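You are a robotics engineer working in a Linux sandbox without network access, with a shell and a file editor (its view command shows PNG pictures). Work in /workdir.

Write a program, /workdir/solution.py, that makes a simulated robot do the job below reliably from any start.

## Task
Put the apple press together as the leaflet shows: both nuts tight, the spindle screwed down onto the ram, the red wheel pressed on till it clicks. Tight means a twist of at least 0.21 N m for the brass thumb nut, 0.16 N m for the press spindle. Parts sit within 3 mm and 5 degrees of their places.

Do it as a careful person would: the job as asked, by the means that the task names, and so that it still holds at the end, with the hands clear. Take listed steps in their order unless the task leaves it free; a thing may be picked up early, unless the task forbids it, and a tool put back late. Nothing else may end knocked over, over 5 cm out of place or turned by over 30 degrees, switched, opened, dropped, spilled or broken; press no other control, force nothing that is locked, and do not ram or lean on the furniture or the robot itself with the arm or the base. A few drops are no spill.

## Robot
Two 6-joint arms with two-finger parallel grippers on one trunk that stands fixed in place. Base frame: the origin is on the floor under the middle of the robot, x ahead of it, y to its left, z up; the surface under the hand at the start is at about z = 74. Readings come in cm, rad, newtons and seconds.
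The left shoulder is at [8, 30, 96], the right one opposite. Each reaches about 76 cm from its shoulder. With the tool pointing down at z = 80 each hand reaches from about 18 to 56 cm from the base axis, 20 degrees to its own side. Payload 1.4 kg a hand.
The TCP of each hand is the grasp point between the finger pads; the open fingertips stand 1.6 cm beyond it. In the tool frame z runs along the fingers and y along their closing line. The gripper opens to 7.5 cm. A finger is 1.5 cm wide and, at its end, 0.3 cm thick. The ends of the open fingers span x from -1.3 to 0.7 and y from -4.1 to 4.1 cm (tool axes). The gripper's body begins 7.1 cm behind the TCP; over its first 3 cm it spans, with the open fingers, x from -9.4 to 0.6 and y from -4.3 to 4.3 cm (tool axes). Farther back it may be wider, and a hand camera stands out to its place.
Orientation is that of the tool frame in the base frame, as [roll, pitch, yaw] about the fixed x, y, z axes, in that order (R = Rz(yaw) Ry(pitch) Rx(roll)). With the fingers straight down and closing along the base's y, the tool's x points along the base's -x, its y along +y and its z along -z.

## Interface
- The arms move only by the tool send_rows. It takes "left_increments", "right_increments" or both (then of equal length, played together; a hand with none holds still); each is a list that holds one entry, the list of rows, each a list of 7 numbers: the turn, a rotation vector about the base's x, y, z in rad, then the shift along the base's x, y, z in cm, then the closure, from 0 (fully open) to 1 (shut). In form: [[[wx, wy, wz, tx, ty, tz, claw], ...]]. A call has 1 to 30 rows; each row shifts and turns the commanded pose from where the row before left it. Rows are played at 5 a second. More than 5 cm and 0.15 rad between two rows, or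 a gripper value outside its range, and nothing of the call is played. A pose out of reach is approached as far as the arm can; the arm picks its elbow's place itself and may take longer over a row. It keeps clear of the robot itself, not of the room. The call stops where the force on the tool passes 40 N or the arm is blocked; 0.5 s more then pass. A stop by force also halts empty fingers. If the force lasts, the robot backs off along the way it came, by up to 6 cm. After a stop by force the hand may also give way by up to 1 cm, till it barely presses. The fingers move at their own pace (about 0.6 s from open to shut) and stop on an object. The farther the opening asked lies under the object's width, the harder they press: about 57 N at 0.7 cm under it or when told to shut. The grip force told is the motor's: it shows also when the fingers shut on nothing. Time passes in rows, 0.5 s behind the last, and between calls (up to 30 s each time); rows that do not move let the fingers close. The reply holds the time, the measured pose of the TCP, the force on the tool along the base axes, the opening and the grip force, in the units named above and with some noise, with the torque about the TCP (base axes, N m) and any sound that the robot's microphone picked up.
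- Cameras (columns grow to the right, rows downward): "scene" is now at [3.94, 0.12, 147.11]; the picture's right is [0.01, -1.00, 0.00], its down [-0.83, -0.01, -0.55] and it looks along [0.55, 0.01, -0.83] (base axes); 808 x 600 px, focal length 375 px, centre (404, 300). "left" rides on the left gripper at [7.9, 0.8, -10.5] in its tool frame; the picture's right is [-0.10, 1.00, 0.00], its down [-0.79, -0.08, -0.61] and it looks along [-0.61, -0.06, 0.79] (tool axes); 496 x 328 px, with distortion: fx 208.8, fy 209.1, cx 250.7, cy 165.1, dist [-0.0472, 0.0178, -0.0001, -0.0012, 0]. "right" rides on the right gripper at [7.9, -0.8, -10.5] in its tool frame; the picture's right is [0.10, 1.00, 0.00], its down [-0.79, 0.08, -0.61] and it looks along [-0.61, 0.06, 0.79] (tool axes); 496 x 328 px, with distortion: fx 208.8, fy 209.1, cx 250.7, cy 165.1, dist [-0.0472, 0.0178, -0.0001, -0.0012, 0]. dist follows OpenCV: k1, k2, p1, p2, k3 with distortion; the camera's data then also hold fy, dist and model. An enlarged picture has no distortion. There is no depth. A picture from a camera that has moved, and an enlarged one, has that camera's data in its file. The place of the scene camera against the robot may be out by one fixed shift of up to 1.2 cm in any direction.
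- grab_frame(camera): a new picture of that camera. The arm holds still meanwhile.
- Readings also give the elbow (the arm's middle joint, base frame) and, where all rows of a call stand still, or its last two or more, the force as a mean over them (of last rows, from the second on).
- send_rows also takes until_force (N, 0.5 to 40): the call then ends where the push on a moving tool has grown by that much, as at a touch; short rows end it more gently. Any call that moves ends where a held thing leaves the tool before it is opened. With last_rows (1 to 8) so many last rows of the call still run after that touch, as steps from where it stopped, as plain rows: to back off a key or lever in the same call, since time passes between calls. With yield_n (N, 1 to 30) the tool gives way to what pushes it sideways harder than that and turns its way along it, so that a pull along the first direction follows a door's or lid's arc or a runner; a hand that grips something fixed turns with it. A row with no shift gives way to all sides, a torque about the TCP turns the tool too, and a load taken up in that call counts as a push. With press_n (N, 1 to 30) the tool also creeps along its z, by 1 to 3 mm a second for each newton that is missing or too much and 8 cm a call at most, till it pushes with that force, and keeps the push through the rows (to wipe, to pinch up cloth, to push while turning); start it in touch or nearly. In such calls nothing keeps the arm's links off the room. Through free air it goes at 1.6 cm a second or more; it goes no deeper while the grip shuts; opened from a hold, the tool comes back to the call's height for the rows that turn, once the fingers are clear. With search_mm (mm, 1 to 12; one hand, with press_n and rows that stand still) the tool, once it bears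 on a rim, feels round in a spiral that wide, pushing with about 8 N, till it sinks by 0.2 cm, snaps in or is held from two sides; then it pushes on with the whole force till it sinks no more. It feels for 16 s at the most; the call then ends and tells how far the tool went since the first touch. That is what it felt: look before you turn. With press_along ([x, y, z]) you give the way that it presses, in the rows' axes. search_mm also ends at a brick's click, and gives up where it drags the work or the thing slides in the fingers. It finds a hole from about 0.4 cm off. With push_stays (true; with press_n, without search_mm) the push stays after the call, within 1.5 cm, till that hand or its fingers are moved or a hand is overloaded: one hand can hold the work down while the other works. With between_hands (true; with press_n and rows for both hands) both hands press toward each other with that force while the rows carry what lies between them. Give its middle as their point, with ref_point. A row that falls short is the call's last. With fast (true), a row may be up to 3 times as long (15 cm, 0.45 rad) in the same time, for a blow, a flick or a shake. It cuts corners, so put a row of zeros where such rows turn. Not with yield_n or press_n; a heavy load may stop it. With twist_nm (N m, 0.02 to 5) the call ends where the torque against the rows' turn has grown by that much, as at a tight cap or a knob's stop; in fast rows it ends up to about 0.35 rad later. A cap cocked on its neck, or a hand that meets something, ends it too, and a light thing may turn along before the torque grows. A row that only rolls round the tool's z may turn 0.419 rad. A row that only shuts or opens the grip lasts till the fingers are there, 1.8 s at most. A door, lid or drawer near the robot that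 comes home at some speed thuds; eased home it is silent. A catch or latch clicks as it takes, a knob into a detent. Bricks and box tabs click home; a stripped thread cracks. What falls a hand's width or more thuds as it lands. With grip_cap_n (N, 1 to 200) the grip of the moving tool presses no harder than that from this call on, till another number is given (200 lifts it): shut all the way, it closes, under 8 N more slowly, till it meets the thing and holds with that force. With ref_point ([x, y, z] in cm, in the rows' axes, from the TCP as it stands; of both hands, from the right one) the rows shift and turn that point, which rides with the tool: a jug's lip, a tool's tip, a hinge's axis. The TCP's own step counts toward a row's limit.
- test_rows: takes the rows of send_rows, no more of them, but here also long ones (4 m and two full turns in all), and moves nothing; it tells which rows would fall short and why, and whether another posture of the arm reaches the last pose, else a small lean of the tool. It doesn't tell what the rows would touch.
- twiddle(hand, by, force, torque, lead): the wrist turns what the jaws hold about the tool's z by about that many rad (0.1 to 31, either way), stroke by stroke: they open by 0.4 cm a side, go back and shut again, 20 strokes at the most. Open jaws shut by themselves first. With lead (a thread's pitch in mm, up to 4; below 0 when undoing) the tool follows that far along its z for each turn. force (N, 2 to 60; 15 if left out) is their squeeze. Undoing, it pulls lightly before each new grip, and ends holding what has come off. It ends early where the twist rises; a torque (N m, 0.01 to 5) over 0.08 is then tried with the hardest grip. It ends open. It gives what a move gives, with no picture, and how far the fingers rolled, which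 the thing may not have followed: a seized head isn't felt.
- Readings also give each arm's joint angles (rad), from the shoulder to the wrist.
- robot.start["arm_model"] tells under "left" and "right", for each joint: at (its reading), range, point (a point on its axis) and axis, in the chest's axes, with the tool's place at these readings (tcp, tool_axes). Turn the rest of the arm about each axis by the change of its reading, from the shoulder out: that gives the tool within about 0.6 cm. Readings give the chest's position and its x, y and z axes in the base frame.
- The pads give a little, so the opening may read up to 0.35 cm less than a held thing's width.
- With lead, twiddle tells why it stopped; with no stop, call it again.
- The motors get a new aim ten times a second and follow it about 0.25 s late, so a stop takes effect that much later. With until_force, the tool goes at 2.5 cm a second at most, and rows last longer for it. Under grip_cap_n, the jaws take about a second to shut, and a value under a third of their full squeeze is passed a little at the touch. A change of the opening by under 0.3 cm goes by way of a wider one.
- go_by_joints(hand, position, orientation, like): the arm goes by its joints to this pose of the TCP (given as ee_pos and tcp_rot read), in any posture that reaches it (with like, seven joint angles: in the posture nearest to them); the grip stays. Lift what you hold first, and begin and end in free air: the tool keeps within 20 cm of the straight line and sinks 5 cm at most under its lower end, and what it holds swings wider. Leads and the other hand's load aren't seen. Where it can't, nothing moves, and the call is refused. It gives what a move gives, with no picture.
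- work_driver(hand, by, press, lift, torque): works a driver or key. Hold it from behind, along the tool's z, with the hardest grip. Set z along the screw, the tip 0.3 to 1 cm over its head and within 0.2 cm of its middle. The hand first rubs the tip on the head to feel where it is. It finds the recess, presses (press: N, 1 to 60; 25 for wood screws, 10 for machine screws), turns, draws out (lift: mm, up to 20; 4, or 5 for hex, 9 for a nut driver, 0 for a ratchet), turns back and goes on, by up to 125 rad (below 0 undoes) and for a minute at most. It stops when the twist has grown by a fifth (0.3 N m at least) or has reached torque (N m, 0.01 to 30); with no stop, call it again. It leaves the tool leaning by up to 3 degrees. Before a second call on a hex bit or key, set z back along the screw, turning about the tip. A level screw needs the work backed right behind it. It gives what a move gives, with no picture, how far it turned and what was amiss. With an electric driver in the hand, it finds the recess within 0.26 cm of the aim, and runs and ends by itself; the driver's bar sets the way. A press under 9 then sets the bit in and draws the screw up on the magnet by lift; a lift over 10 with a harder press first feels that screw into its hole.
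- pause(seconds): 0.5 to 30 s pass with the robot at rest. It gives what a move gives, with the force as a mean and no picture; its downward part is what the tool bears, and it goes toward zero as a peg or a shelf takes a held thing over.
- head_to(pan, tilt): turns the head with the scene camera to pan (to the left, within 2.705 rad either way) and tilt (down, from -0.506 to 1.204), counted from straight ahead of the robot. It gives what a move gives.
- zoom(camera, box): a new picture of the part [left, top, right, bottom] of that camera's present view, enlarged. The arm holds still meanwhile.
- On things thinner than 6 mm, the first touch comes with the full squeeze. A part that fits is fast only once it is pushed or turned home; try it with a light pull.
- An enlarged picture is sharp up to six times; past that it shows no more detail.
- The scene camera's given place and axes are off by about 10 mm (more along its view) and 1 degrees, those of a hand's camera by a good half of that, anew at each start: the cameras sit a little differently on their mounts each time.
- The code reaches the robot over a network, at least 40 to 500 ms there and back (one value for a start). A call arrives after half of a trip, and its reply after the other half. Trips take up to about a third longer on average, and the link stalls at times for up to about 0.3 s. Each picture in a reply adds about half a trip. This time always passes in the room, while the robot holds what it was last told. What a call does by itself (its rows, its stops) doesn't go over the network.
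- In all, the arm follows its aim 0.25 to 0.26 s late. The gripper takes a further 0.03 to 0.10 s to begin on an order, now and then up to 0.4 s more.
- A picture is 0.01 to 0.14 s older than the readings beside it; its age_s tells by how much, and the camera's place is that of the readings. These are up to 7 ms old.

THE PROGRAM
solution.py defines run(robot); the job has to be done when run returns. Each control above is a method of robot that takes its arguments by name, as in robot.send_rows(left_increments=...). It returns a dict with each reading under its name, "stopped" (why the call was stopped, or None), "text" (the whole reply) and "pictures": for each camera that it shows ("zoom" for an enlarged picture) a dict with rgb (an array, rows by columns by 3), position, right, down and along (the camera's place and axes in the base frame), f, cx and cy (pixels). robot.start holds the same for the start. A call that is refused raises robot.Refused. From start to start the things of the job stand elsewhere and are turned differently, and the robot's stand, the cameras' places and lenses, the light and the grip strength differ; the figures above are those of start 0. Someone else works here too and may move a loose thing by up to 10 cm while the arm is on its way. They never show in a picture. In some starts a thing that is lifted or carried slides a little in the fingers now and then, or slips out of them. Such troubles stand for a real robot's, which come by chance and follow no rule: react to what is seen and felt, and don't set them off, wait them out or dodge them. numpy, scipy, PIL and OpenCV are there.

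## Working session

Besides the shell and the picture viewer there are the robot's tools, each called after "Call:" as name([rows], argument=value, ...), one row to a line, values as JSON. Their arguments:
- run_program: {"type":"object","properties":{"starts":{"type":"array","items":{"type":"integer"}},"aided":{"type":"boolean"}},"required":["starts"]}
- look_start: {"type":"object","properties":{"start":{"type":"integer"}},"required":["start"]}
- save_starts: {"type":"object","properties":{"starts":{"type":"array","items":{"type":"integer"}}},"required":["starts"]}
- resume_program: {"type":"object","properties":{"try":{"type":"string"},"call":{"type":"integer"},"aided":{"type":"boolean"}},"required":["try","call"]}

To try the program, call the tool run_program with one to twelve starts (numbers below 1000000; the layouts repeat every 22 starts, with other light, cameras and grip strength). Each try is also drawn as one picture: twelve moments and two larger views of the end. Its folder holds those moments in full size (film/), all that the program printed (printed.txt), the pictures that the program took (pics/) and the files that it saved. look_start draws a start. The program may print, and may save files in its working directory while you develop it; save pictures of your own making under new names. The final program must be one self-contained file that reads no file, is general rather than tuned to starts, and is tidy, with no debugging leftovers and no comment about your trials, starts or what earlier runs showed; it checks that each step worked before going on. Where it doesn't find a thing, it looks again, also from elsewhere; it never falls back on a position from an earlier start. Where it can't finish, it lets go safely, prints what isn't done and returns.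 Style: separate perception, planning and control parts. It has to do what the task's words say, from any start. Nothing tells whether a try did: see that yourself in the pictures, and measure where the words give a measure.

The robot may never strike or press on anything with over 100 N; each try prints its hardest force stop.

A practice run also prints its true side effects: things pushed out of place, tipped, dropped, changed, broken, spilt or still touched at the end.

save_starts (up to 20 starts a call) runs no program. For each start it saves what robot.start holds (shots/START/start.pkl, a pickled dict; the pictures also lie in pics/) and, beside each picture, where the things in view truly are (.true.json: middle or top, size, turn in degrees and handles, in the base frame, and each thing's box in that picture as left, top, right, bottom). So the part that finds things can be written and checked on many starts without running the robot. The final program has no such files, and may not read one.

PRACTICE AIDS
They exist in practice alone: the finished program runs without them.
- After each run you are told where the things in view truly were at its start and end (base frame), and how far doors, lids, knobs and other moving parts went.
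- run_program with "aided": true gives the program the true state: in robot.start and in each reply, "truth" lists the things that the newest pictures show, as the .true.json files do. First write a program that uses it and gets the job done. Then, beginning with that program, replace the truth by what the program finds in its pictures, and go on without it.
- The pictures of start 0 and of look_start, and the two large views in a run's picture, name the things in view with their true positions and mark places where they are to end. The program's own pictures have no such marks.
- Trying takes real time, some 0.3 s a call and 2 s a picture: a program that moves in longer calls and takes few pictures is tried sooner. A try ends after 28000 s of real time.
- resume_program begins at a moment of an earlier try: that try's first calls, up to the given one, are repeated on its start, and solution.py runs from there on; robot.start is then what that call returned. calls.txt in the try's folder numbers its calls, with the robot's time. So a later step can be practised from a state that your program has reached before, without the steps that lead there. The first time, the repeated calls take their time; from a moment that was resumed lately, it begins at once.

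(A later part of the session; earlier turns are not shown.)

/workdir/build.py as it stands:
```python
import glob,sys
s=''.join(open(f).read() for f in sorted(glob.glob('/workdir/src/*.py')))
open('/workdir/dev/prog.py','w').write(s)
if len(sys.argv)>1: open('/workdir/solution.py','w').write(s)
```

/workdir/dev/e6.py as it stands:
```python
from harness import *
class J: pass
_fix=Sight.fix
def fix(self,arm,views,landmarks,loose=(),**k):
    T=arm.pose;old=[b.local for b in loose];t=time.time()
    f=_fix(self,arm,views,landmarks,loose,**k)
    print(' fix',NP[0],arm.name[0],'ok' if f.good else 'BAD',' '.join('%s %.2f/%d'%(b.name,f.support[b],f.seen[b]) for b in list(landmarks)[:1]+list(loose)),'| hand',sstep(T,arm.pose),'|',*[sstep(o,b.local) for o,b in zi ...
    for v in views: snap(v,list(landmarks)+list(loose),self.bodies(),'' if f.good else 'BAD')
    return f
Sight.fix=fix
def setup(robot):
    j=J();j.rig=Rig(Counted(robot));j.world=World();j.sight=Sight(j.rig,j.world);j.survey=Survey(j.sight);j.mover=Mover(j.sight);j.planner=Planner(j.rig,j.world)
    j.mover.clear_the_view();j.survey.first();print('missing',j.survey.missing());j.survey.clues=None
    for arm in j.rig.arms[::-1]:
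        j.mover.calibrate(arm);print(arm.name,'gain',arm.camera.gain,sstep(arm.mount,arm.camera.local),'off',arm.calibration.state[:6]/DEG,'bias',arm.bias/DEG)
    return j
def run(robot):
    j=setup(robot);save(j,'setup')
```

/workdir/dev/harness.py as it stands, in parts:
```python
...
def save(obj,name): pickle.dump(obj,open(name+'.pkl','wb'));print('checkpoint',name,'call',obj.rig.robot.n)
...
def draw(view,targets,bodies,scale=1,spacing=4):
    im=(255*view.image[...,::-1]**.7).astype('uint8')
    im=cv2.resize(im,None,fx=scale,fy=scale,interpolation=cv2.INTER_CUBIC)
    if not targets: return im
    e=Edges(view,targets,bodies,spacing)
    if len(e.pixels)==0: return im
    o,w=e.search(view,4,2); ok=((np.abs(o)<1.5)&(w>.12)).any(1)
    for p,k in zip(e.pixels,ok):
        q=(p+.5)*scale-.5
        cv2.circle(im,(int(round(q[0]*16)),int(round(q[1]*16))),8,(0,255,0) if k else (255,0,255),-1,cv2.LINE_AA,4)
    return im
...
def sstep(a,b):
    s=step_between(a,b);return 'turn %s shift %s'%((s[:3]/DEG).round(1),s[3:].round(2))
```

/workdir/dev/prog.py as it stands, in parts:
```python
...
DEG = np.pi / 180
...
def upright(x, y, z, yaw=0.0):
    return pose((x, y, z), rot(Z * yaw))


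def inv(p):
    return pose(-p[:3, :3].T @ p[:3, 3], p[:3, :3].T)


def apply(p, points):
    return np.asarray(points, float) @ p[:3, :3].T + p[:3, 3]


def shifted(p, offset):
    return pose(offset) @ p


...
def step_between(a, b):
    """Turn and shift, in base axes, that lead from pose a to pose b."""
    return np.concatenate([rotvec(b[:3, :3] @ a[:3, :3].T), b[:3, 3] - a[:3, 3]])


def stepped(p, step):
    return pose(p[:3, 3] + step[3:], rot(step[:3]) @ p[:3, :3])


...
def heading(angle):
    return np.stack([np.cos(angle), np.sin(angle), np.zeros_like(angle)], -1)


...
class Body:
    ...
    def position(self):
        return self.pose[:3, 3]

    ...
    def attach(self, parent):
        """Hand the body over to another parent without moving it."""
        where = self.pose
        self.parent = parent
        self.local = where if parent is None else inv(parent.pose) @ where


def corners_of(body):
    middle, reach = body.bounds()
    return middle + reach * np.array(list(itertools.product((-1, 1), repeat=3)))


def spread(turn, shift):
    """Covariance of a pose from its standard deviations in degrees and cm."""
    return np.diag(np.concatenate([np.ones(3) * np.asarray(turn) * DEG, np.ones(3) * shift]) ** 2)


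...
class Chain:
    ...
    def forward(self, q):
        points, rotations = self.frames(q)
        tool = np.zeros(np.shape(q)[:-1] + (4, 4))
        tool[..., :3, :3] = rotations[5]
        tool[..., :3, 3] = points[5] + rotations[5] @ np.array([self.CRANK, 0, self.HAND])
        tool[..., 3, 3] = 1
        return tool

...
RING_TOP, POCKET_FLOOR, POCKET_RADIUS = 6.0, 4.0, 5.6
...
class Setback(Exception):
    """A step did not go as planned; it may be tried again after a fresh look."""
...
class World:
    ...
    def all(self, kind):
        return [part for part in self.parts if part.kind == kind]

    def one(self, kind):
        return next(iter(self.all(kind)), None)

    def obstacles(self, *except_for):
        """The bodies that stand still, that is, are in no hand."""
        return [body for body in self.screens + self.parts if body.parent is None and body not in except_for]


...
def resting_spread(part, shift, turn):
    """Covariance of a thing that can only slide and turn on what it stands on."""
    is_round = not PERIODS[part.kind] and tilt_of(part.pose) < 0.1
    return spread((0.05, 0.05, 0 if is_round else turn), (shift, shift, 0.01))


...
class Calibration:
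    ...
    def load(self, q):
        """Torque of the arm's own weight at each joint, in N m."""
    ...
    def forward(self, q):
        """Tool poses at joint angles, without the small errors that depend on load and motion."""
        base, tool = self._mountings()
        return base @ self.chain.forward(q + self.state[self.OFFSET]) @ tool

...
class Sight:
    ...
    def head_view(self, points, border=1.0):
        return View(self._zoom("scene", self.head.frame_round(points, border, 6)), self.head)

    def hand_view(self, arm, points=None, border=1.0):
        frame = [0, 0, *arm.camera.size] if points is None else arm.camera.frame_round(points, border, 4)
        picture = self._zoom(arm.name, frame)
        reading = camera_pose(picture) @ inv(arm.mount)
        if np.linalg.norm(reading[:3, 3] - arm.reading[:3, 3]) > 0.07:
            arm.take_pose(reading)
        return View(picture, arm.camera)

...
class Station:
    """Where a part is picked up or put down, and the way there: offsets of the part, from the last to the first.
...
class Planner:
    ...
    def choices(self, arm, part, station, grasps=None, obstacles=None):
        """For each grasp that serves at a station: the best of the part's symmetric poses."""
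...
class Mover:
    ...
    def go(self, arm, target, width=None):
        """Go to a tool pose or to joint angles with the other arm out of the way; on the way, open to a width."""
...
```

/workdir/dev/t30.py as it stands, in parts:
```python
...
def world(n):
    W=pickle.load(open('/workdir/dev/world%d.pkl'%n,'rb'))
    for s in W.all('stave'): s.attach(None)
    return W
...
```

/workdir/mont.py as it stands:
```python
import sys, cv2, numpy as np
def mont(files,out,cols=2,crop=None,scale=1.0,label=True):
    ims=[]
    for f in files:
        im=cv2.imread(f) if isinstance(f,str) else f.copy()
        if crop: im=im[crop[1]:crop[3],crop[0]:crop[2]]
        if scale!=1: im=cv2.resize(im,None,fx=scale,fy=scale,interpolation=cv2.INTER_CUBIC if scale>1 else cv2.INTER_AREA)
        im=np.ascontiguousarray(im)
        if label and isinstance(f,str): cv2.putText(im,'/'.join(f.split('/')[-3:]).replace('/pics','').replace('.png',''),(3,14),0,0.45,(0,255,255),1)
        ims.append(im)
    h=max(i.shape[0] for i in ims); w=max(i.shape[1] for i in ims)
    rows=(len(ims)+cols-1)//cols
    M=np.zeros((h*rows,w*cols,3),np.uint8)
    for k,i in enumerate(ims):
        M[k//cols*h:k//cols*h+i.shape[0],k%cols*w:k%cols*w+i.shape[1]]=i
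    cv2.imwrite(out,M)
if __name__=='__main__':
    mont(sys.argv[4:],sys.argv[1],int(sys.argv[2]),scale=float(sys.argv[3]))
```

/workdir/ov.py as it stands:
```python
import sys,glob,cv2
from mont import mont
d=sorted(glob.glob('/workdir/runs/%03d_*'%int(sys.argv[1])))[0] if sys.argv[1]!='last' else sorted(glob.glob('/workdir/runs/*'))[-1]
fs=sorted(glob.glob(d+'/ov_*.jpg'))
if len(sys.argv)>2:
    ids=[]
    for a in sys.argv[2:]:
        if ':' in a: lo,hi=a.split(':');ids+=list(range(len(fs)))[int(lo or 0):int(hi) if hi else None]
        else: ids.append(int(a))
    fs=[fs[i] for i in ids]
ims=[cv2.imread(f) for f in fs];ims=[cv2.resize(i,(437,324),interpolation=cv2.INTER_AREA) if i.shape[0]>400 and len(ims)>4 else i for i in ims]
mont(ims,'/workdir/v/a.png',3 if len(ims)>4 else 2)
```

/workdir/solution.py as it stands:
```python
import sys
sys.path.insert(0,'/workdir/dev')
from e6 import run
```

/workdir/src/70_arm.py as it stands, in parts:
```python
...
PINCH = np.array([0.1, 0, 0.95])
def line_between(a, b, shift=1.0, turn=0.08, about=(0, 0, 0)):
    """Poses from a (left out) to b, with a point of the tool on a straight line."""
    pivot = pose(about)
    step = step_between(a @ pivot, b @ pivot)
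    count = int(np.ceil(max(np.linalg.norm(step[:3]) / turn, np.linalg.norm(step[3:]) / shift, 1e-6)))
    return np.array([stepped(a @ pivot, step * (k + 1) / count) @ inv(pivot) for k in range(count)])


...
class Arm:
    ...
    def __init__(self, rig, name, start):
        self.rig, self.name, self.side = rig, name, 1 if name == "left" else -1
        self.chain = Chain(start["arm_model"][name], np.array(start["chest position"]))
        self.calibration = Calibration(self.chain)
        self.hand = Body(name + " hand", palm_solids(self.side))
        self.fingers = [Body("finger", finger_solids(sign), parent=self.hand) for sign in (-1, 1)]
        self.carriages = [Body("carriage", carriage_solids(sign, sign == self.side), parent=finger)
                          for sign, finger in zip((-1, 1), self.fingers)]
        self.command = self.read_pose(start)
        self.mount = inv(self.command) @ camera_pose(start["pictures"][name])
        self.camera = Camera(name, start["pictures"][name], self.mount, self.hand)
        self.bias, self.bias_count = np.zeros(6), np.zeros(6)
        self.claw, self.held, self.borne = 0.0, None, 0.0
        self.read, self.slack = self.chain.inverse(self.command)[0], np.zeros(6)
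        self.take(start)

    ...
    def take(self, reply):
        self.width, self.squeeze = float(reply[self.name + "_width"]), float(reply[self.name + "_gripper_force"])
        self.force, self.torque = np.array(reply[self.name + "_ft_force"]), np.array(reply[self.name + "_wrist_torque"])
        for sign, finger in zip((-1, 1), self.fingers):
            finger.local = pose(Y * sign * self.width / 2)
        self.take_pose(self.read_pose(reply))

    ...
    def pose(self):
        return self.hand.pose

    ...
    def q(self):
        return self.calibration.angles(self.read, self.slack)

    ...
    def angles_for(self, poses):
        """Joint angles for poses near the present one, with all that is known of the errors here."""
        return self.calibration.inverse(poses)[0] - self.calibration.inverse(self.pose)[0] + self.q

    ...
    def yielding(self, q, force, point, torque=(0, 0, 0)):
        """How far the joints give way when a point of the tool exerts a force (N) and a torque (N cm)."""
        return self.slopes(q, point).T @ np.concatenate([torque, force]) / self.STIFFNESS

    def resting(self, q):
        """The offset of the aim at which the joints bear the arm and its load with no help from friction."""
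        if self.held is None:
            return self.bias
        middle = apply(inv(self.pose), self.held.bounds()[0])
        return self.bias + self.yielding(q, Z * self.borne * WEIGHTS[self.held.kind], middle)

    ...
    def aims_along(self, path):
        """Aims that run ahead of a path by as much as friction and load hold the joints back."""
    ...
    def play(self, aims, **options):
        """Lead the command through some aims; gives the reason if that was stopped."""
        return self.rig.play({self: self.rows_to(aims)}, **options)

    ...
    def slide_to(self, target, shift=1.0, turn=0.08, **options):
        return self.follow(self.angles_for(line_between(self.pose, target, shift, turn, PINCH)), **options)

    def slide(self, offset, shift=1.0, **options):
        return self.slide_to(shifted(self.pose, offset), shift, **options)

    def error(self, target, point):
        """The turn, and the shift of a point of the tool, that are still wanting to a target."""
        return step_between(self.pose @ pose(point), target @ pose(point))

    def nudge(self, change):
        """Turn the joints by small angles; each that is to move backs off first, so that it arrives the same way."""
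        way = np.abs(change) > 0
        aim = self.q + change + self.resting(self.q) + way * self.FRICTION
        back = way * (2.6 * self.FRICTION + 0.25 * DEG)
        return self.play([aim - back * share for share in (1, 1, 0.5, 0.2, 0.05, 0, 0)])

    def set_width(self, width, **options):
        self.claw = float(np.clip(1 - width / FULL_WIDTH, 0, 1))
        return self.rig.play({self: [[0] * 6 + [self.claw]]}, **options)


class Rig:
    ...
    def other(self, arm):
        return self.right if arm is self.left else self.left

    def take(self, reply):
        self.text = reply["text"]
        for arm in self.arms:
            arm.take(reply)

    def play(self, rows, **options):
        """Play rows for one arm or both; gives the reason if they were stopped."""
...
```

```bash
cd /workdir && grep mount runs/008_start0/printed.txt; cat > src/87_handling.py <<'EOF'


# =============================================================================
# Control: picking up, lining up and letting go
# =============================================================================

def spread_about(body, point, turn, shift):
    """Covariance of a body that may turn about a point of its parent's frame, and shift."""
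    lever = np.eye(6)
    lever[3:, :3] = np.cross(np.eye(3), body.local[:3, 3] - point).T
    return lever @ spread(turn, shift) @ lever.T


class Handler:
    """Handles single parts, watching with the hand camera and the head camera."""

    def __init__(self, mover):
        self.mover, self.sight, self.rig, self.world = mover, mover.sight, mover.rig, mover.world

    def look(self, arm, part, also=(), border=2.0):
        """Fit the hand and a part to both cameras' views of that part and of some more points."""
        points = np.vstack([corners_of(part), *also])
        views = [self.sight.hand_view(arm, points, border), self.sight.head_view(points, border)]
        landmarks = [other for other in self.world.obstacles(part) if other.kind != "leaflet"
                     and np.linalg.norm(other.position[:2] - part.position[:2]) < 22]
        return self.sight.fix(arm, views, landmarks if part.fitted or arm.held else landmarks, [part])

    def reach(self, arm, target, within=0.15, shift=1.0):
        """Bring the fingertips to their place along a straight line, by the readings alone."""
        stopped = arm.slide_to(target, shift)
        for _ in range(3):
            if stopped or np.linalg.norm(arm.error(target, PINCH)[3:]) < within:
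                break
            stopped = arm.slide_to(target, shift)
        if stopped:
            raise Setback(f"the {arm.name} arm was stopped: {stopped}")

    # -- picking up -----------------------------------------------------------

    def pick(self, arm, part, grasp, station):
        """Take a part from where it rests and lift it along the station's way."""
        opening = grasp.width + station.room
        for number, offset in enumerate(station.way[::-1]):
            above = shifted(part.pose @ grasp.tool, offset)
            if number == 0:
                self.mover.go(arm, above, opening)
            else:
                self.reach(arm, above, 0.4)
            part.cov = resting_spread(part, 0.1, 1.5) if part.kind == "stave" else resting_spread(part, 0.4, 3)
            if not self.look(arm, part).good:
                raise Setback(f"the {part.kind} is not where it was")
        self.reach(arm, shifted(part.pose @ grasp.tool, station.way[0]), 0.2)
        self.reach(arm, part.pose @ grasp.tool, 0.15, 0.7)
        in_hand = inv(arm.pose) @ part.pose
        arm.set_width(0)
        if abs(arm.width + 0.1 - grasp.width) > 0.3:
            raise Setback(f"the fingers did not close on the {part.kind}")
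        self._take(arm, part, grasp, in_hand)
        stopped = arm.slide(station.way[0], 0.7)
        self.check_hold(arm, stopped)

    @staticmethod
    def _take(arm, part, grasp, in_hand):
        """The pads centre the part between them and align it; the rest of its pose stays as it was."""
        meant = inv(grasp.tool)
        off = step_between(np.eye(4) @ pose(PINCH), in_hand @ grasp.tool @ pose(PINCH)) * (0, 1, 0, 1, 0, 1)
        part.parent, part.local = arm.hand, stepped(pose(PINCH), off) @ pose(-PINCH) @ meant
        part.cov = spread_about(part, PINCH, (1, 2.5, 1), (0.2, 0.06, 0.2))
        arm.held, arm.grasp, arm.borne, arm.hold_width = part, grasp, 1.0, arm.width

    def check_hold(self, arm, stopped=None):
        if arm.width < arm.hold_width - 0.2:
            raise Setback(f"the {arm.held.kind} slipped out of the fingers")
        if stopped:
            raise Setback(f"the {arm.name} arm was stopped: {stopped}")

    def release(self, arm, room):
        part = arm.held
        part.attach(None)
        arm.held = None
        arm.set_width(arm.grasp.width + room)
        return part

    # -- lining up ------------------------------------------------------------

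    def watch(self, arm, goal):
        """See how the held part lies in the hand and against its goal."""
        part = arm.held
        for doubt in (0, 1):
            if doubt:
                part.cov = spread_about(part, PINCH, (2, 8, 2), (0.5, 0.1, 0.5))
            else:
                part.cov = part.cov + spread_about(part, PINCH, (0.3, 0.6, 0.3), 0.03)
            if self.look(arm, part, [goal[:3, 3]]).good:
                return
        raise Setback(f"the {part.kind} is not seen in the hand")

    @staticmethod
    def offset(arm, goal):
        """The turn and shift that the held part still needs to reach a goal."""
        return step_between(arm.held.pose, goal)

    @staticmethod
    def drift(arm):
        """How far the held part moves sideways for each cm that the shoulder alone lowers it."""
        motion = arm.slopes(arm.q, arm.held.local[:3, 3])[3:, 1]
        return motion / -motion[2]

    def line_up(self, arm, entry, within):
        """With the wrist alone, bring the held part where the shoulder would lower it onto the entry."""
        for _ in range(4):
            wanting = self.offset(arm, entry)
            wanting[3:] += self.drift(arm) * wanting[5]
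            if np.linalg.norm(wanting[3:5]) < within and abs(wanting[2]) < 0.5 * DEG:
                return True
            slopes = arm.slopes(arm.q, arm.held.local[:3, 3])[:, 3:]
            slopes[3:] += np.outer(self.drift(arm), slopes[5])
            weights = np.array([1 / (3 * DEG), 1 / (3 * DEG), 1 / (0.3 * DEG), 50, 50, 0])
            change = np.linalg.lstsq(slopes * weights[:, None], wanting * weights, rcond=None)[0]
            self.check_hold(arm, arm.nudge(np.concatenate([np.zeros(3), change])))
            print('   nudge',change/DEG,'left',(self.offset(arm, entry)[3:]+self.drift(arm)*self.offset(arm, entry)[5])[:2],self.offset(arm, entry)[:3]/DEG)
        return False
EOF
sed -i 's/self.claw, self.held, self.borne = 0.0, None, 0.0/self.claw, self.held, self.grasp, self.hold_width, self.borne = 0.0, None, None, 0.0, 0.0/' src/70_arm.py
python3 build.py
cat > dev/e7.py <<'EOF'
from e6 import *
def pocket(pr,k): return pr.pose@upright(0,0,0,k*30*DEG)@pose((POCKET_RADIUS,0,POCKET_FLOOR))
def state(arm,tag,goal): print('  ',tag,'lead',(arm.lead/DEG).round(1),'F',arm.force.round(0),'w %.2f'%arm.width,'to go',sstep(arm.held.pose,goal) if arm.held else '')
def plan(j,k,pref=None):
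    W=j.world;pr=W.one('press');goal=pocket(pr,k);out=goal[:3,0];best=None
    st=Station(goal,[2.8*Z,1.2*out+3.2*Z,1.2*out+7*Z,1.2*out+11.5*Z],.4,((0,0),(.7,.15),(1.2,.4),(1.5,.8)))
    S=[s for s in W.all('stave') if not s.fitted]
    for arm in j.rig.arms:
        put=j.planner.choices(arm,S[0],st,obstacles=W.obstacles())
        gs=sorted([g for g in put if pref is None or pref(arm,g)],key=lambda g:-put[g].rating-g.merit)[:25]
        for s in sorted(S,key=lambda s:np.linalg.norm(s.position[:2]-arm.chain.origin[:2]))[:4] if gs else []:
            src=Station(s.pose,[5*Z],1.2);get=j.planner.choices(arm,s,src,gs)
            for g in get:
                r=get[g].rating+put[g].rating+g.merit
                if best is None or r>best[0]: best=r,arm,s,g,src,get[g],st,put[g]
    r,arm,s,g,src,c0,st,c=best
    print('pocket %d:%s%s%dd%.1f%s(%.1f)'%(k,arm.name[0],'T' if g.width==1 else 'W',g.lean,10-apply(g.tool,PINCH)[2],'+%.1f'%c.early if c.early else '',r))
    return best[1:]
def bring(j,k,pref=None):
    arm,s,g,src,c0,st,c=plan(j,k,pref);H=j.handler;s.local=c0.where
    H.pick(arm,s,g,src);goal=c.where
    j.mover.go(arm,shifted(goal,st.way[-1])@inv(s.local));H.watch(arm,goal)
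    H.reach(arm,shifted(goal,st.way[1])@inv(s.local),.3);H.watch(arm,goal)
    return arm,s,goal,c.early
def lower(j,arm,goal,early,depth=.3):
    H=j.handler;s=arm.held;q=arm.q;sl=arm.slopes(q,s.local[:3,3])[5,1];h=s.position[2]-goal[2,3]-2
    q1=q.copy();q1[1]+=-(h+.4)/sl
    path=list(np.linspace(q,q1,5)[1:])
    T=arm.pose;T0=arm.calibration.forward(q);T1=arm.calibration.forward(q1)@inv(T0)@T
    end=shifted(goal,Z*(early-depth))@inv(s.local)
    path+=list(arm.angles_for(line_between(T1,end,.35,about=s.local[:3,3])))
    aims=arm.aims_along(path)
    for a,p in zip(aims[:4],path): a[[0,2,3,4,5]]=(p+arm.resting(p))[[0,2,3,4,5]]
    return arm.play(aims)
def run(robot):
    j=load('/workdir/runs/020_start0/setup.pkl',robot);H=j.handler=Handler(j.mover)
    arm,s,goal,early=bring(j,0);save(j,'held')
    for i in range(6):
        H.reach(arm,shifted(goal,Z*2.7)@inv(s.local),.3);H.watch(arm,goal);state(arm,'hover',goal)
        entry=shifted(goal,2*Z);H.line_up(arm,entry,.04);H.watch(arm,goal);state(arm,'lined',goal);H.line_up(arm,entry,.04)
        print(lower(j,arm,goal,early));state(arm,'LOWERED',goal)
        arm.slide(Z*(3.2+H.offset(arm,goal)[5]),.6)
EOF
sed -i 's/from e6/from e7/' solution.py
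```

```text
mount True turn [-0.   0.2 -0.4] shift [-0.07 -0.06  0.68]
mount True turn [-0.   0.4 -0.5] shift [-0.08 -0.08  0.64]
mount True turn [-0.1  0.2 -0.1] shift [-1.   -0.54  1.16]
mount True turn [-0.5  0.5 -0.5] shift [-1.04 -0.65  1.14]
```

Call:
resume_program(try="020_start0", call=38)

```text
start 0: the program ran to its end; ended at 269 s after 110 calls; force stops 0; side effects: press stave4 is still touched; picture: runs/021_start0/film.png
truly, at the start (base frame, cm): oak stave middle [34.3, 33.3, 79.6], turned -90.0 degrees; oak stave middle [34.3, 29.1, 79.6], turned -90.0 degrees; oak stave middle [34.3, 24.9, 79.6], turned -90.0 degrees; oak stave middle [34.3, 20.7, 79.6], turned -90.0 degrees; oak stave middle [39.5, 33.3, 79.6], turned -90.0 degrees; oak stave middle [39.5, 29.1, 79.6], turned -90.0 degrees; oak stave middle [39.5, 24.9, 79.6], turned -90.0 degrees; oak stave middle [39.5, 20.7, 79.6], turned -90.0 degrees; oak stave middle [44.7, 33.3, 79.6], turned -90.0 degrees; oak stave middle [44.7, 29.1, 79.6], turned -90.0 degrees; oak stave middle [44.7, 24.9, 79.6], turned -90.0 degrees; oak stave middle [44.7, 20.7, 79.6], turned -90.0 degrees; black hoop middle [58.7, 24.9, 74.8], turned 89.0 degrees; flanged hoop middle [63.2, -29.2, 74.8], turned 173.0 degrees; pressing ram middle [40.4, -19.7, 78.9], turned 99.0 degrees; cross beam middle [30.8, -25.8, 75.6], turned -90.0 degrees
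truly, at the end (base frame, cm): oak stave middle [34.3, 33.3, 79.6], turned -90.0 degrees; oak stave middle [34.3, 29.1, 79.6], turned -90.0 degrees; oak stave middle [34.3, 24.9, 79.6], turned -90.0 degrees; oak stave middle [57.7, -0.3, 85.4], turned -89.0 degrees; oak stave middle [39.5, 33.3, 79.6], turned -90.0 degrees; oak stave middle [39.5, 29.1, 79.6], turned -90.0 degrees; oak stave middle [39.5, 24.9, 79.6], turned -90.0 degrees; oak stave middle [39.5, 20.7, 79.6], turned -90.0 degrees; oak stave middle [44.7, 33.3, 79.6], turned -90.0 degrees; oak stave middle [44.7, 29.1, 79.6], turned -90.0 degrees; oak stave middle [44.7, 24.9, 79.6], turned -90.0 degrees; oak stave middle [44.7, 20.7, 79.6], turned -90.0 degrees; black hoop middle [58.7, 24.9, 74.8], turned 89.0 degrees; flanged hoop middle [63.2, -29.2, 74.8], turned 173.0 degrees; pressing ram middle [40.4, -19.7, 78.9], turned 99.0 degrees; cross beam middle [30.8, -25.8, 75.6], turned -90.0 degrees
ERED lead [-0.2  0.8  1.  -0.9  0.2  0.4] F [ 4. -3.  3.] w 2.30 to go turn [ 0.   0.1 -0.2] shift [-0.15 -0.03 -0.01]
 fix 22 l ok press 0.94/1306 stave 0.93/95 | hand turn [-0.1  0.   0. ] shift [ 0.04 -0.06  0.02] | turn [ 0.1  0.1 -0. ] shift [-0. -0. -0.] 0.3s
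   hover lead [ 0.1 -1.1 -0.6  0.2  0.3  0.2] F [-0.  1. -2.] w 2.30 to go turn [-0.3 -0.4  0.1] shift [ 0.09 -0.04 -2.3 ]
   nudge [-0.45  0.08 -0.03] left [0.02 0.21] [ 0.42 -0.11  0.12]
   nudge [0.12 0.37 0.23] left [0.13 0.05] [ 0.06 -0.36  0.03]
   nudge [-0.28  0.22  0.19] left [0.12 0.06] [ 0.1  -0.36  0.08]
   nudge [-0.26  0.26  0.17] left [0.15 0.1 ] [ 0.09 -0.36  0.08]
 fix 24 l ok press 0.93/1295 stave 0.91/94 | hand turn [ 0.1  0.  -0. ] shift [0.01 0.05 0.02] | turn [0.1 0.1 0.1] shift [ 0.   -0.   -0.01] 0.2s
   lined lead [0.1 0.  0.1 0.  0.6 0.6] F [-0. -0.  0.] w 2.30 to go turn [ 0.  -0.5  0.2] shift [ 0.08  0.09 -2.3 ]
   nudge [-0.3   0.3   0.03] left [0.04 0.12] [ 0.3  -0.21  0.05]
   nudge [-0.02  0.24  0.19] left [0.16 0.06] [ 0.11 -0.52  0.1 ]
   nudge [-0.35  0.3   0.18] left [0.16 0.09] [ 0.23 -0.49 -0.07]
   nudge [-0.36  0.27  0.41] left [ 0.33 -0.12] [-0.22 -0.86 -0.15]
None
   LOWERED lead [ 0.   0.9  1.2 -1.1  0.1  0.4] F [0. 0. 2.] w 2.30 to go turn [-0.1  0.2 -0.3] shift [-0.16 -0.06 -0.15]
 fix 26 l ok press 0.93/1306 stave 0.91/96 | hand turn [-0. -0.  0.] shift [ 0.05 -0.03  0.02] | turn [ 0. -0. -0.] shift [-0.   -0.01  0.01] 0.3s
   hover lead [ 0.1 -0.  -0.4 -0.6  0.5 -0.1] F [-2.  1. -1.] w 2.30 to go turn [ 0.1 -0.2 -0.1] shift [ 0.05  0.06 -2.7 ]
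   nudge [-0.58  0.09  0.26] left [0.2  0.02] [ 0.25 -0.19  0.1 ]
   nudge [-0.48  0.3   0.18] left [ 0.27 -0.04] [ 0.2  -0.35 -0.11]
   nudge [-0.73  0.2   0.4 ] left [0.19 0.02] [ 0.38 -0.11 -0.19]
   nudge [-0.5   0.14  0.47] left [0.11 0.07] [ 0.43  0.06 -0.06]
 fix 28 l ok press 0.93/1296 stave 0.91/93 | hand turn [-0.  0. -0.] shift [-0.01 -0.03  0.01] | turn [0.1 0.  0. ] shift [-0.01 -0.    0.  ] 0.3s
   lined lead [0.  0.  0.1 0.1 0.6 0.7] F [ 3. -3. -0.] w 2.30 to go turn [0.5 0.  0.1] shift [-0.06  0.24 -2.79]
   nudge [-0.22  0.31  0.24] left [0.18 0.04] [ 0.49 -0.06 -0.21]
   nudge [-0.46  0.17  0.53] left [0.17 0.09] [ 0.5  -0.07 -0.03]
   nudge [-0.39  0.3   0.39] left [ 0.31 -0.09] [ 0.1  -0.38 -0.08]
   nudge [-0.85  0.17  0.32] left [0.17 0.09] [ 0.38 -0.07  0.2 ]
None
   LOWERED lead [ 0.2  2.   2.2 -1.5 -0.4  0.4] F [ 0. -2.  8.] w 2.30 to go turn [ 0.8  1.8 -0.5] shift [-0.79  0.37 -1.85]
```

```bash
cd /workdir && grep -v nudge runs/021_start0/printed.txt | cut -c1-190; python3 ov.py last 0:12
```

```text
pocket 0:lW-50d1.8(-0.5)
 fix 0 l ok rack 0.99/251 stave 0.99/148 | hand turn [-0.4 -0.1 -0.5] shift [-0.09 -0.02 -0.39] | turn [ 0.   0.  -0.8] shift [-0.07 -0.01  0.  ] 0.2s
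 fix 2 l ok press 0.97/699 stave 0.87/136 | hand turn [0.2 0.1 0. ] shift [-0.09 -0.1  -0.15] | turn [-0.4  0.8  0.3] shift [-0.01  0.05 -0.05] 0.2s
 fix 4 l ok press 0.92/1313 stave 0.84/102 | hand turn [ 0.1 -0.  -0. ] shift [ 0.   -0.05  0.03] | turn [ 0.   0.4 -0. ] shift [ 0.02  0.   -0.02] 0.2s
checkpoint held call 52
 fix 6 l ok press 0.94/1443 stave 0.89/102 | hand turn [-0.   0.1  0. ] shift [-0.02 -0.03 -0.08] | turn [ 0. -0.  0.] shift [-0.01 -0.    0.01] 0.3s
   hover lead [-0.3 -1.1  0.5 -0.2  0.2 -0.7] F [10. -7. -1.] w 2.30 to go turn [-0.3 -0.1  0. ] shift [-0.08 -0.15 -2.44]
 fix 8 l ok press 0.93/1453 stave 0.81/92 | hand turn [-0.1 -0.1 -0. ] shift [ 0.03 -0.07  0.1 ] | turn [ 0.1  0.1 -0.1] shift [-0.   -0.01 -0.  ] 0.2s
   lined lead [-0.1  0.   0.1  0.1  0.6  0.3] F [-1.  1. -1.] w 2.30 to go turn [ 0.5 -0.5  0.2] shift [-0.03  0.17 -2.5 ]
None
   LOWERED lead [-0.3  1.   0.6 -0.4  0.4  0.2] F [ 2. -1.  2.] w 2.30 to go turn [0.1 0.2 0.1] shift [-0.12 -0.03  0.02]
 fix 10 l ok press 0.93/1432 stave 0.88/99 | hand turn [-0.  0. -0.] shift [-0.02 -0.03 -0.01] | turn [ 0.1  0.1 -0.1] shift [-0.01 -0.02 -0.  ] 0.3s
   hover lead [-0.3 -1.   0.4 -0.5  0.2 -0.4] F [ 8. -6. -1.] w 2.30 to go turn [ 0.  -0.  -0.2] shift [-0.16 -0.07 -2.7 ]
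 fix 12 l ok press 0.93/1427 stave 0.82/92 | hand turn [ 0.1  0.  -0.1] shift [ 0.02 -0.04  0.03] | turn [ 0.1  0.1 -0.1] shift [ 0.01 -0.02 -0.  ] 0.3s
   lined lead [-0.   0.2  0.   0.2  0.6  0.4] F [-2.  0.  0.] w 2.30 to go turn [ 0.9 -0.5  0.2] shift [-0.02  0.24 -2.51]
None
   LOWERED lead [ 0.2  2.   1.6 -0.  -1.2 -0.2] F [ 2. -3.  7.] w 2.30 to go turn [ 0.2  2.8 -0.4] shift [-1.04  0.37 -1.86]
 fix 14 l ok press 0.93/1399 stave 0.82/95 | hand turn [-0.1  0.1 -0.1] shift [-0.05 -0.14 -0.  ] | turn [0.  0.9 0. ] shift [ 0.1  -0.   -0.11] 0.2s
   hover lead [ 0.2 -0.9 -0.8  0.4 -0.   0. ] F [-1. -0. -2.] w 2.30 to go turn [-0.1 -1.3  0.4] shift [ 0.43  0.15 -2.38]
 fix 16 l ok press 0.93/1351 stave 0.91/98 | hand turn [ 0. -0.  0.] shift [0.04 0.06 0.05] | turn [0.1 0.2 0. ] shift [ 0.01 -0.01 -0.02] 0.3s
   lined lead [ 0.   0.1 -0.   0.1  0.5  0.4] F [-1.  1. -1.] w 2.30 to go turn [-0.1 -0.4  0.2] shift [-0.04  0.06 -2.61]
None
   LOWERED lead [-0.1  0.8  1.1 -1.1  0.2  0.3] F [ 2. -1.  3.] w 2.30 to go turn [ 0.   0.  -0.2] shift [-0.08  0.01  0.02]
 fix 18 l ok press 0.94/1335 stave 0.91/96 | hand turn [-0.1  0.   0. ] shift [ 0.05 -0.06  0.02] | turn [0.1 0.  0. ] shift [-0.   -0.01 -0.01] 0.3s
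   hover lead [ 0.2 -0.9 -0.5 -0.3 -0.1  0.2] F [ 3. -3. -2.] w 2.30 to go turn [ 0.  -0.2  0.1] shift [ 0.01  0.04 -2.53]
 fix 20 l ok press 0.93/1313 stave 0.91/94 | hand turn [0.1 0.  0.1] shift [0.02 0.08 0.03] | turn [0.1 0.1 0. ] shift [ 0.01 -0.01 -0.01] 0.3s
   lined lead [ 0.1  0.1 -0.1  0.6  0.3  0.3] F [-1.  1. -0.] w 2.30 to go turn [0.2 0.1 0.1] shift [-0.19  0.05 -2.59]
None
   LOWERED lead [-0.2  0.8  1.  -0.9  0.2  0.4] F [ 4. -3.  3.] w 2.30 to go turn [ 0.   0.1 -0.2] shift [-0.15 -0.03 -0.01]
 fix 22 l ok press 0.94/1306 stave 0.93/95 | hand turn [-0.1  0.   0. ] shift [ 0.04 -0.06  0.02] | turn [ 0.1  0.1 -0. ] shift [-0. -0. -0.] 0.3s
   hover lead [ 0.1 -1.1 -0.6  0.2  0.3  0.2] F [-0.  1. -2.] w 2.30 to go turn [-0.3 -0.4  0.1] shift [ 0.09 -0.04 -2.3 ]
 fix 24 l ok press 0.93/1295 stave 0.91/94 | hand turn [ 0.1  0.  -0. ] shift [0.01 0.05 0.02] | turn [0.1 0.1 0.1] shift [ 0.   -0.   -0.01] 0.2s
   lined lead [0.1 0.  0.1 0.  0.6 0.6] F [-0. -0.  0.] w 2.30 to go turn [ 0.  -0.5  0.2] shift [ 0.08  0.09 -2.3 ]
None
   LOWERED lead [ 0.   0.9  1.2 -1.1  0.1  0.4] F [0. 0. 2.] w 2.30 to go turn [-0.1  0.2 -0.3] shift [-0.16 -0.06 -0.15]
 fix 26 l ok press 0.93/1306 stave 0.91/96 | hand turn [-0. -0.  0.] shift [ 0.05 -0.03  0.02] | turn [ 0. -0. -0.] shift [-0.   -0.01  0.01] 0.3s
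   hover lead [ 0.1 -0.  -0.4 -0.6  0.5 -0.1] F [-2.  1. -1.] w 2.30 to go turn [ 0.1 -0.2 -0.1] shift [ 0.05  0.06 -2.7 ]
 fix 28 l ok press 0.93/1296 stave 0.91/93 | hand turn [-0.  0. -0.] shift [-0.01 -0.03  0.01] | turn [0.1 0.  0. ] shift [-0.01 -0.    0.  ] 0.3s
   lined lead [0.  0.  0.1 0.1 0.6 0.7] F [ 3. -3. -0.] w 2.30 to go turn [0.5 0.  0.1] shift [-0.06  0.24 -2.79]
None
   LOWERED lead [ 0.2  2.   2.2 -1.5 -0.4  0.4] F [ 0. -2.  8.] w 2.30 to go turn [ 0.8  1.8 -0.5] shift [-0.79  0.37 -1.85]
```

View /workdir/v/a.png

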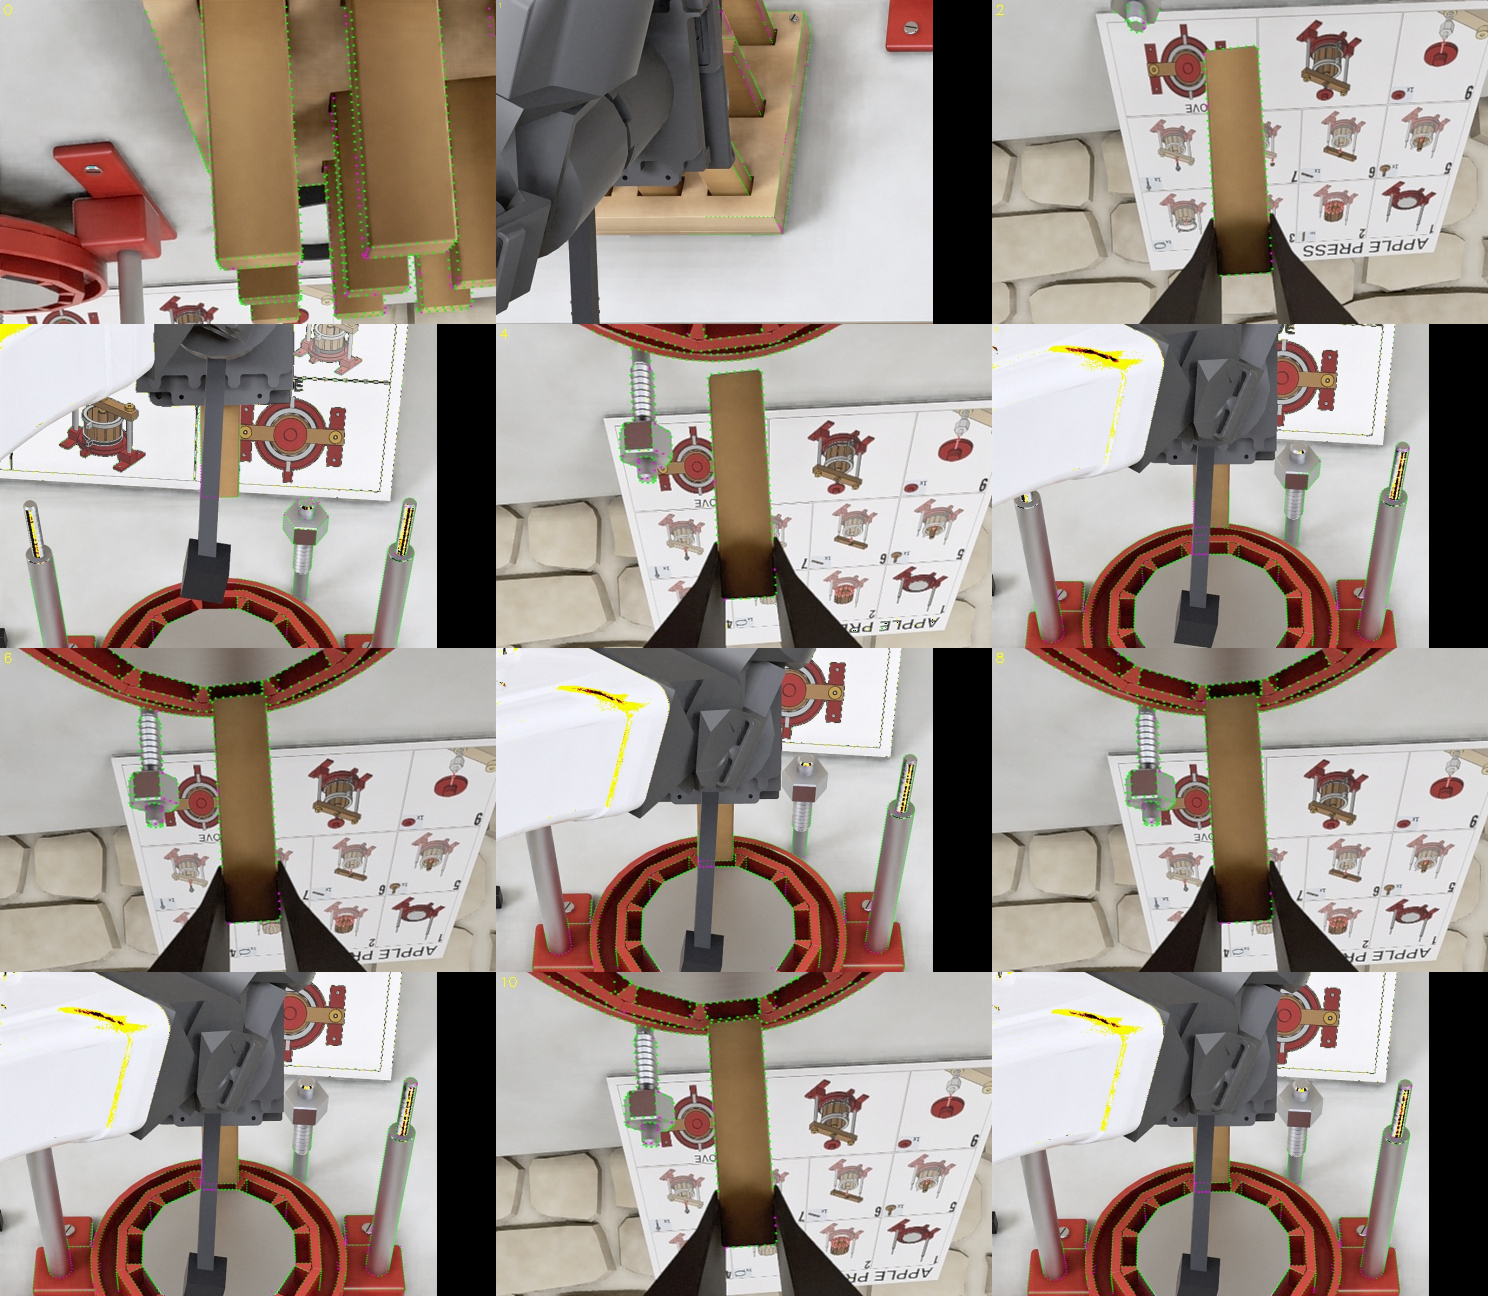

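```bash
cd /workdir && sed -i "s/im=(255\*view.image\[...,::-1\]\*\*.7).astype('uint8')/im=(255*np.clip(view.image[...,::-1],0,1)**.7).astype('uint8')/" dev/harness.py && cat > dev/e8.py <<'EOF'
from e7 import *
def wrist_for(arm,shift,yaw=0):
    sl=arm.slopes(arm.q,arm.held.local[:3,3])[:,3:];w=np.array([1/(3*DEG),1/(3*DEG),1/(.3*DEG),50,50,0])
    return np.concatenate([np.zeros(3),np.linalg.lstsq(sl*w[:,None],np.array([0,0,yaw,shift[0],shift[1],0])*w,rcond=None)[0]])
def run(robot):
    j=load('/workdir/runs/021_start0/held.pkl',robot);H=j.handler;arm=j.rig.left;s=arm.held
    pr=j.world.one('press');goal=pocket(pr,0);goal=min((goal,goal@upright(0,0,0,np.pi)),key=lambda g:np.abs(step_between(s.pose,g)[:3]).sum())
    rnd=np.random.default_rng(0);foot=lambda:s.local[:3,3]
    for i in range(36):
        mode='ABC'[i%3]
        off=heading(rnd.uniform(0,6.28))*rnd.uniform(.1,.3)
        H.reach(arm,shifted(goal,Z*2.7+off-H.drift(arm)*.7*(1,1,0))@inv(s.local),.15)
        if i%3==0: H.watch(arm,goal)
        w=H.offset(arm,shifted(goal,2*Z));h=-w[5];w[3:]+=H.drift(arm)*w[5]
        q=arm.q;sl=arm.slopes(q,foot())[5,1];q1=q.copy();q1[1]+=-(h)/sl
        fr=np.array([0,1,0,0,0,0])*arm.FRICTION
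        aims=[p+arm.resting(p)+fr for p in np.linspace(q,q1,4)[1:]]
        push=arm.yielding(q1,-1.5*Z,foot());r=None
        if mode=='A': arm.play(aims+[aims[-1]+push*k for k in (.3,.6,1,1,1)])
        if mode=='B':
            aims+=[aims[-1]+push*k for k in (.3,.6,1)];c=aims[-1]
            aims+=[c+wrist_for(arm,heading(k*1.1)*(.25+.028*k),1.5*DEG*np.sin(k*1.7)) for k in range(22)]+[c,c];arm.play(aims)
        if mode=='C':
            arm.play(aims);t=j.rig.robot.last['time_s'];r=j.rig.play({arm:[[0]*6+[1]]*2},press_n=4,press_along=[0,0,-1],search_mm=4);r=(r or '')[:60],round(j.rig.robot.last['time_s']-t)
            if not r[0]: j.rig.take(j.rig.robot.go_by_joints(hand='left',position=list(j.rig.robot.last['left_ee_pos']),orientation=list(j.rig.robot.last['left_tcp_rot'])));arm.command=arm.reading
        e=H.offset(arm,shifted(goal,2*Z))
        print(mode,'off',w[3:5],'yaw %.1f'%(w[2]/DEG),'-> depth %.2f'%e[5],e[3:5],'tilt',(e[:3]/DEG).round(1),'lead',(arm.lead/DEG).round(1),r or '')
        arm.slide(Z*(1+e[5]),.6)
EOF
sed -i 's/from e7/from e8/' solution.py
```

```text
(no output)
```

Call:
resume_program(try="021_start0", call=52)

```text
start 0: the program ran to its end; ended at 659 s after 258 calls; force stops 0; side effects: press stave4 is still touched; picture: runs/022_start0/film.png
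truly, at the start (base frame, cm): oak stave middle [34.3, 33.3, 79.6], turned -90.0 degrees; oak stave middle [34.3, 29.1, 79.6], turned -90.0 degrees; oak stave middle [34.3, 24.9, 79.6], turned -90.0 degrees; oak stave middle [34.3, 20.7, 79.6], turned -90.0 degrees; oak stave middle [39.5, 33.3, 79.6], turned -90.0 degrees; oak stave middle [39.5, 29.1, 79.6], turned -90.0 degrees; oak stave middle [39.5, 24.9, 79.6], turned -90.0 degrees; oak stave middle [39.5, 20.7, 79.6], turned -90.0 degrees; oak stave middle [44.7, 33.3, 79.6], turned -90.0 degrees; oak stave middle [44.7, 29.1, 79.6], turned -90.0 degrees; oak stave middle [44.7, 24.9, 79.6], turned -90.0 degrees; oak stave middle [44.7, 20.7, 79.6], turned -90.0 degrees; black hoop middle [58.7, 24.9, 74.8], turned 89.0 degrees; flanged hoop middle [63.2, -29.2, 74.8], turned 173.0 degrees; pressing ram middle [40.4, -19.7, 78.9], turned 99.0 degrees; cross beam middle [30.8, -25.8, 75.6], turned -90.0 degrees
truly, at the end (base frame, cm): oak stave middle [34.3, 29.1, 79.6], turned -90.0 degrees; oak stave middle [34.3, 24.9, 79.6], turned -90.0 degrees; oak stave middle [58.2, -0.8, 85.1], turned -87.0 degrees; oak stave middle [39.5, 29.1, 79.6], turned -90.0 degrees; oak stave middle [39.5, 24.9, 79.6], turned -90.0 degrees; oak stave middle [39.5, 20.7, 79.6], turned -90.0 degrees; oak stave middle [44.7, 29.1, 79.6], turned -90.0 degrees; oak stave middle [44.7, 24.9, 79.6], turned -90.0 degrees; oak stave middle [44.7, 20.7, 79.6], turned -90.0 degrees; black hoop middle [58.7, 24.9, 74.8], turned 89.0 degrees; flanged hoop middle [63.2, -29.2, 74.8], turned 173.0 degrees; pressing ram middle [40.4, -19.7, 78.9], turned 99.0 degrees; cross beam middle [30.8, -25.8, 75.6], turned -90.0 degrees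; brass thumb nut middle [49.2, -19.0, 74.8], turned 92.0 degrees; brass thumb nut middle [47.9, -35.8, 74.8], turned -45.0 degrees; press spindle middle [63.2, -6.2, 79.1], turned -5.0 degrees
1] shift [-0.01 -0.02 -0.05] | turn [ 0.1  0.6 -0. ] shift [ 0.07 -0.01 -0.09] 0.3s
A off [0.57 0.33] yaw 0.5 -> depth 0.16 [0.62 0.41] tilt [-0.2 -1.6  0.8] lead [ 0.   1.2  0.4  1.2 -0.  -0.1] 
B off [0.39 0.19] yaw 0.4 -> depth 0.11 [ 0.32 -0.03] tilt [-0.7 -0.7  0.1] lead [ 0.   1.1  0.6  0.9 -0.8 -0.2] 
C off [0.12 0.01] yaw 0.5 -> depth -0.00 [-1.2   0.97] tilt [ 2.4  5.4 -0.6] lead [-0.   0.2  0.1  0.1  0.  -0. ] ('', 18)
 fix 16 l ok press 0.91/1162 stave 0.75/79 | hand turn [-0. -0.  0.] shift [ 0.04 -0.02  0.04] | turn [0.  0.9 0.1] shift [ 0.1   0.   -0.14] 0.3s
A off [-0.15  0.2 ] yaw 0.5 -> depth 0.13 [-0.08  0.33] tilt [ 0.2 -1.6  0.8] lead [ 0.   1.3  0.2  1.4  0.1 -0. ] 
B off [0.05 0.25] yaw 0.3 -> depth 0.12 [0.06 0.36] tilt [ 0.1 -1.   0.6] lead [-0.1  1.2  0.5  1.3  0.  -0.2] 
C off [0.13 0.06] yaw 0.2 -> depth -0.04 [-1.22  1.11] tilt [ 2.6  5.6 -0.7] lead [-0.   0.2  0.1  0.1  0.  -0. ] ('', 19)
 fix 18 l ok press 0.91/1127 stave 0.73/73 | hand turn [ 0.1  0.  -0. ] shift [ 0.02 -0.03 -0.02] | turn [ 0.   1.2 -0. ] shift [ 0.12 -0.   -0.16] 0.3s
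A off [0.37 0.12] yaw 0.2 -> depth 0.16 [0.42 0.19] tilt [-0.1 -2.   0.5] lead [ 0.   1.3  0.2  1.5 -0.  -0.1] 
B off [0.21 0.09] yaw 0.3 -> depth 0.14 [0.14 0.09] tilt [ 0.2 -0.4  0.2] lead [-0.   1.2  0.3  1.6 -0.4  0. ] 
C off [0.09 0.04] yaw 0.1 -> depth -0.17 [-1.58  1.33] tilt [ 4.2  7.6 -2.2] lead [-0.   0.2  0.1  0.1  0.  -0. ] ('', 19)
 fix 20 l ok press 0.93/1003 stave 0.79/67 | hand turn [ 0.1  0.  -0.1] shift [ 0.04 -0.05  0.02] | turn [ 0.   0.9 -0. ] shift [ 0.09 -0.01 -0.13] 0.2s
A off [0.41 0.19] yaw 0.5 -> depth 0.14 [0.47 0.21] tilt [-0.4 -1.8  0.6] lead [ 0.1  1.2  0.5  1.  -0.2  0. ] 
B off [0.02 0.19] yaw 0.5 -> depth 0.13 [0.04 0.06] tilt [-0.5 -1.   0.4] lead [ 0.   1.1  0.7  0.8 -0.5 -0. ] 
C off [ 0.2  -0.17] yaw 0.3 -> depth 1.75 [-0.8   0.03] tilt [ 0.4  1.6 -0.1] lead [-0.   0.2  0.1  0.   0.  -0. ] ('stopped in row 2 (left hand): it sank and bears again, or is', 7)
 fix 22 l ok press 0.94/995 stave 0.90/75 | hand turn [-0.1 -0.   0. ] shift [ 0.05 -0.    0.05] | turn [-0.3  2.1 -0.3] shift [ 0.2  -0.01 -0.27] 0.2s
A off [ 0.24 -0.19] yaw -0.5 -> depth 0.10 [ 0.29 -0.24] tilt [-0.1 -2.9 -0.6] lead [ 0.   1.3  0.5  1.  -0.3  0.1] 
B off [ 0.08 -0.07] yaw -0.3 -> depth 0.11 [ 0.06 -0.42] tilt [-0.7 -0.9 -0.8] lead [ 0.   1.2  0.4  1.1 -1.  -0.2] 
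C off [0.19 0.22] yaw 0.0 -> depth -0.09 [-1.69  1.56] tilt [ 4.5  8.6 -2.6] lead [-0.   0.2  0.1  0.1  0.  -0. ] ('', 19)
```

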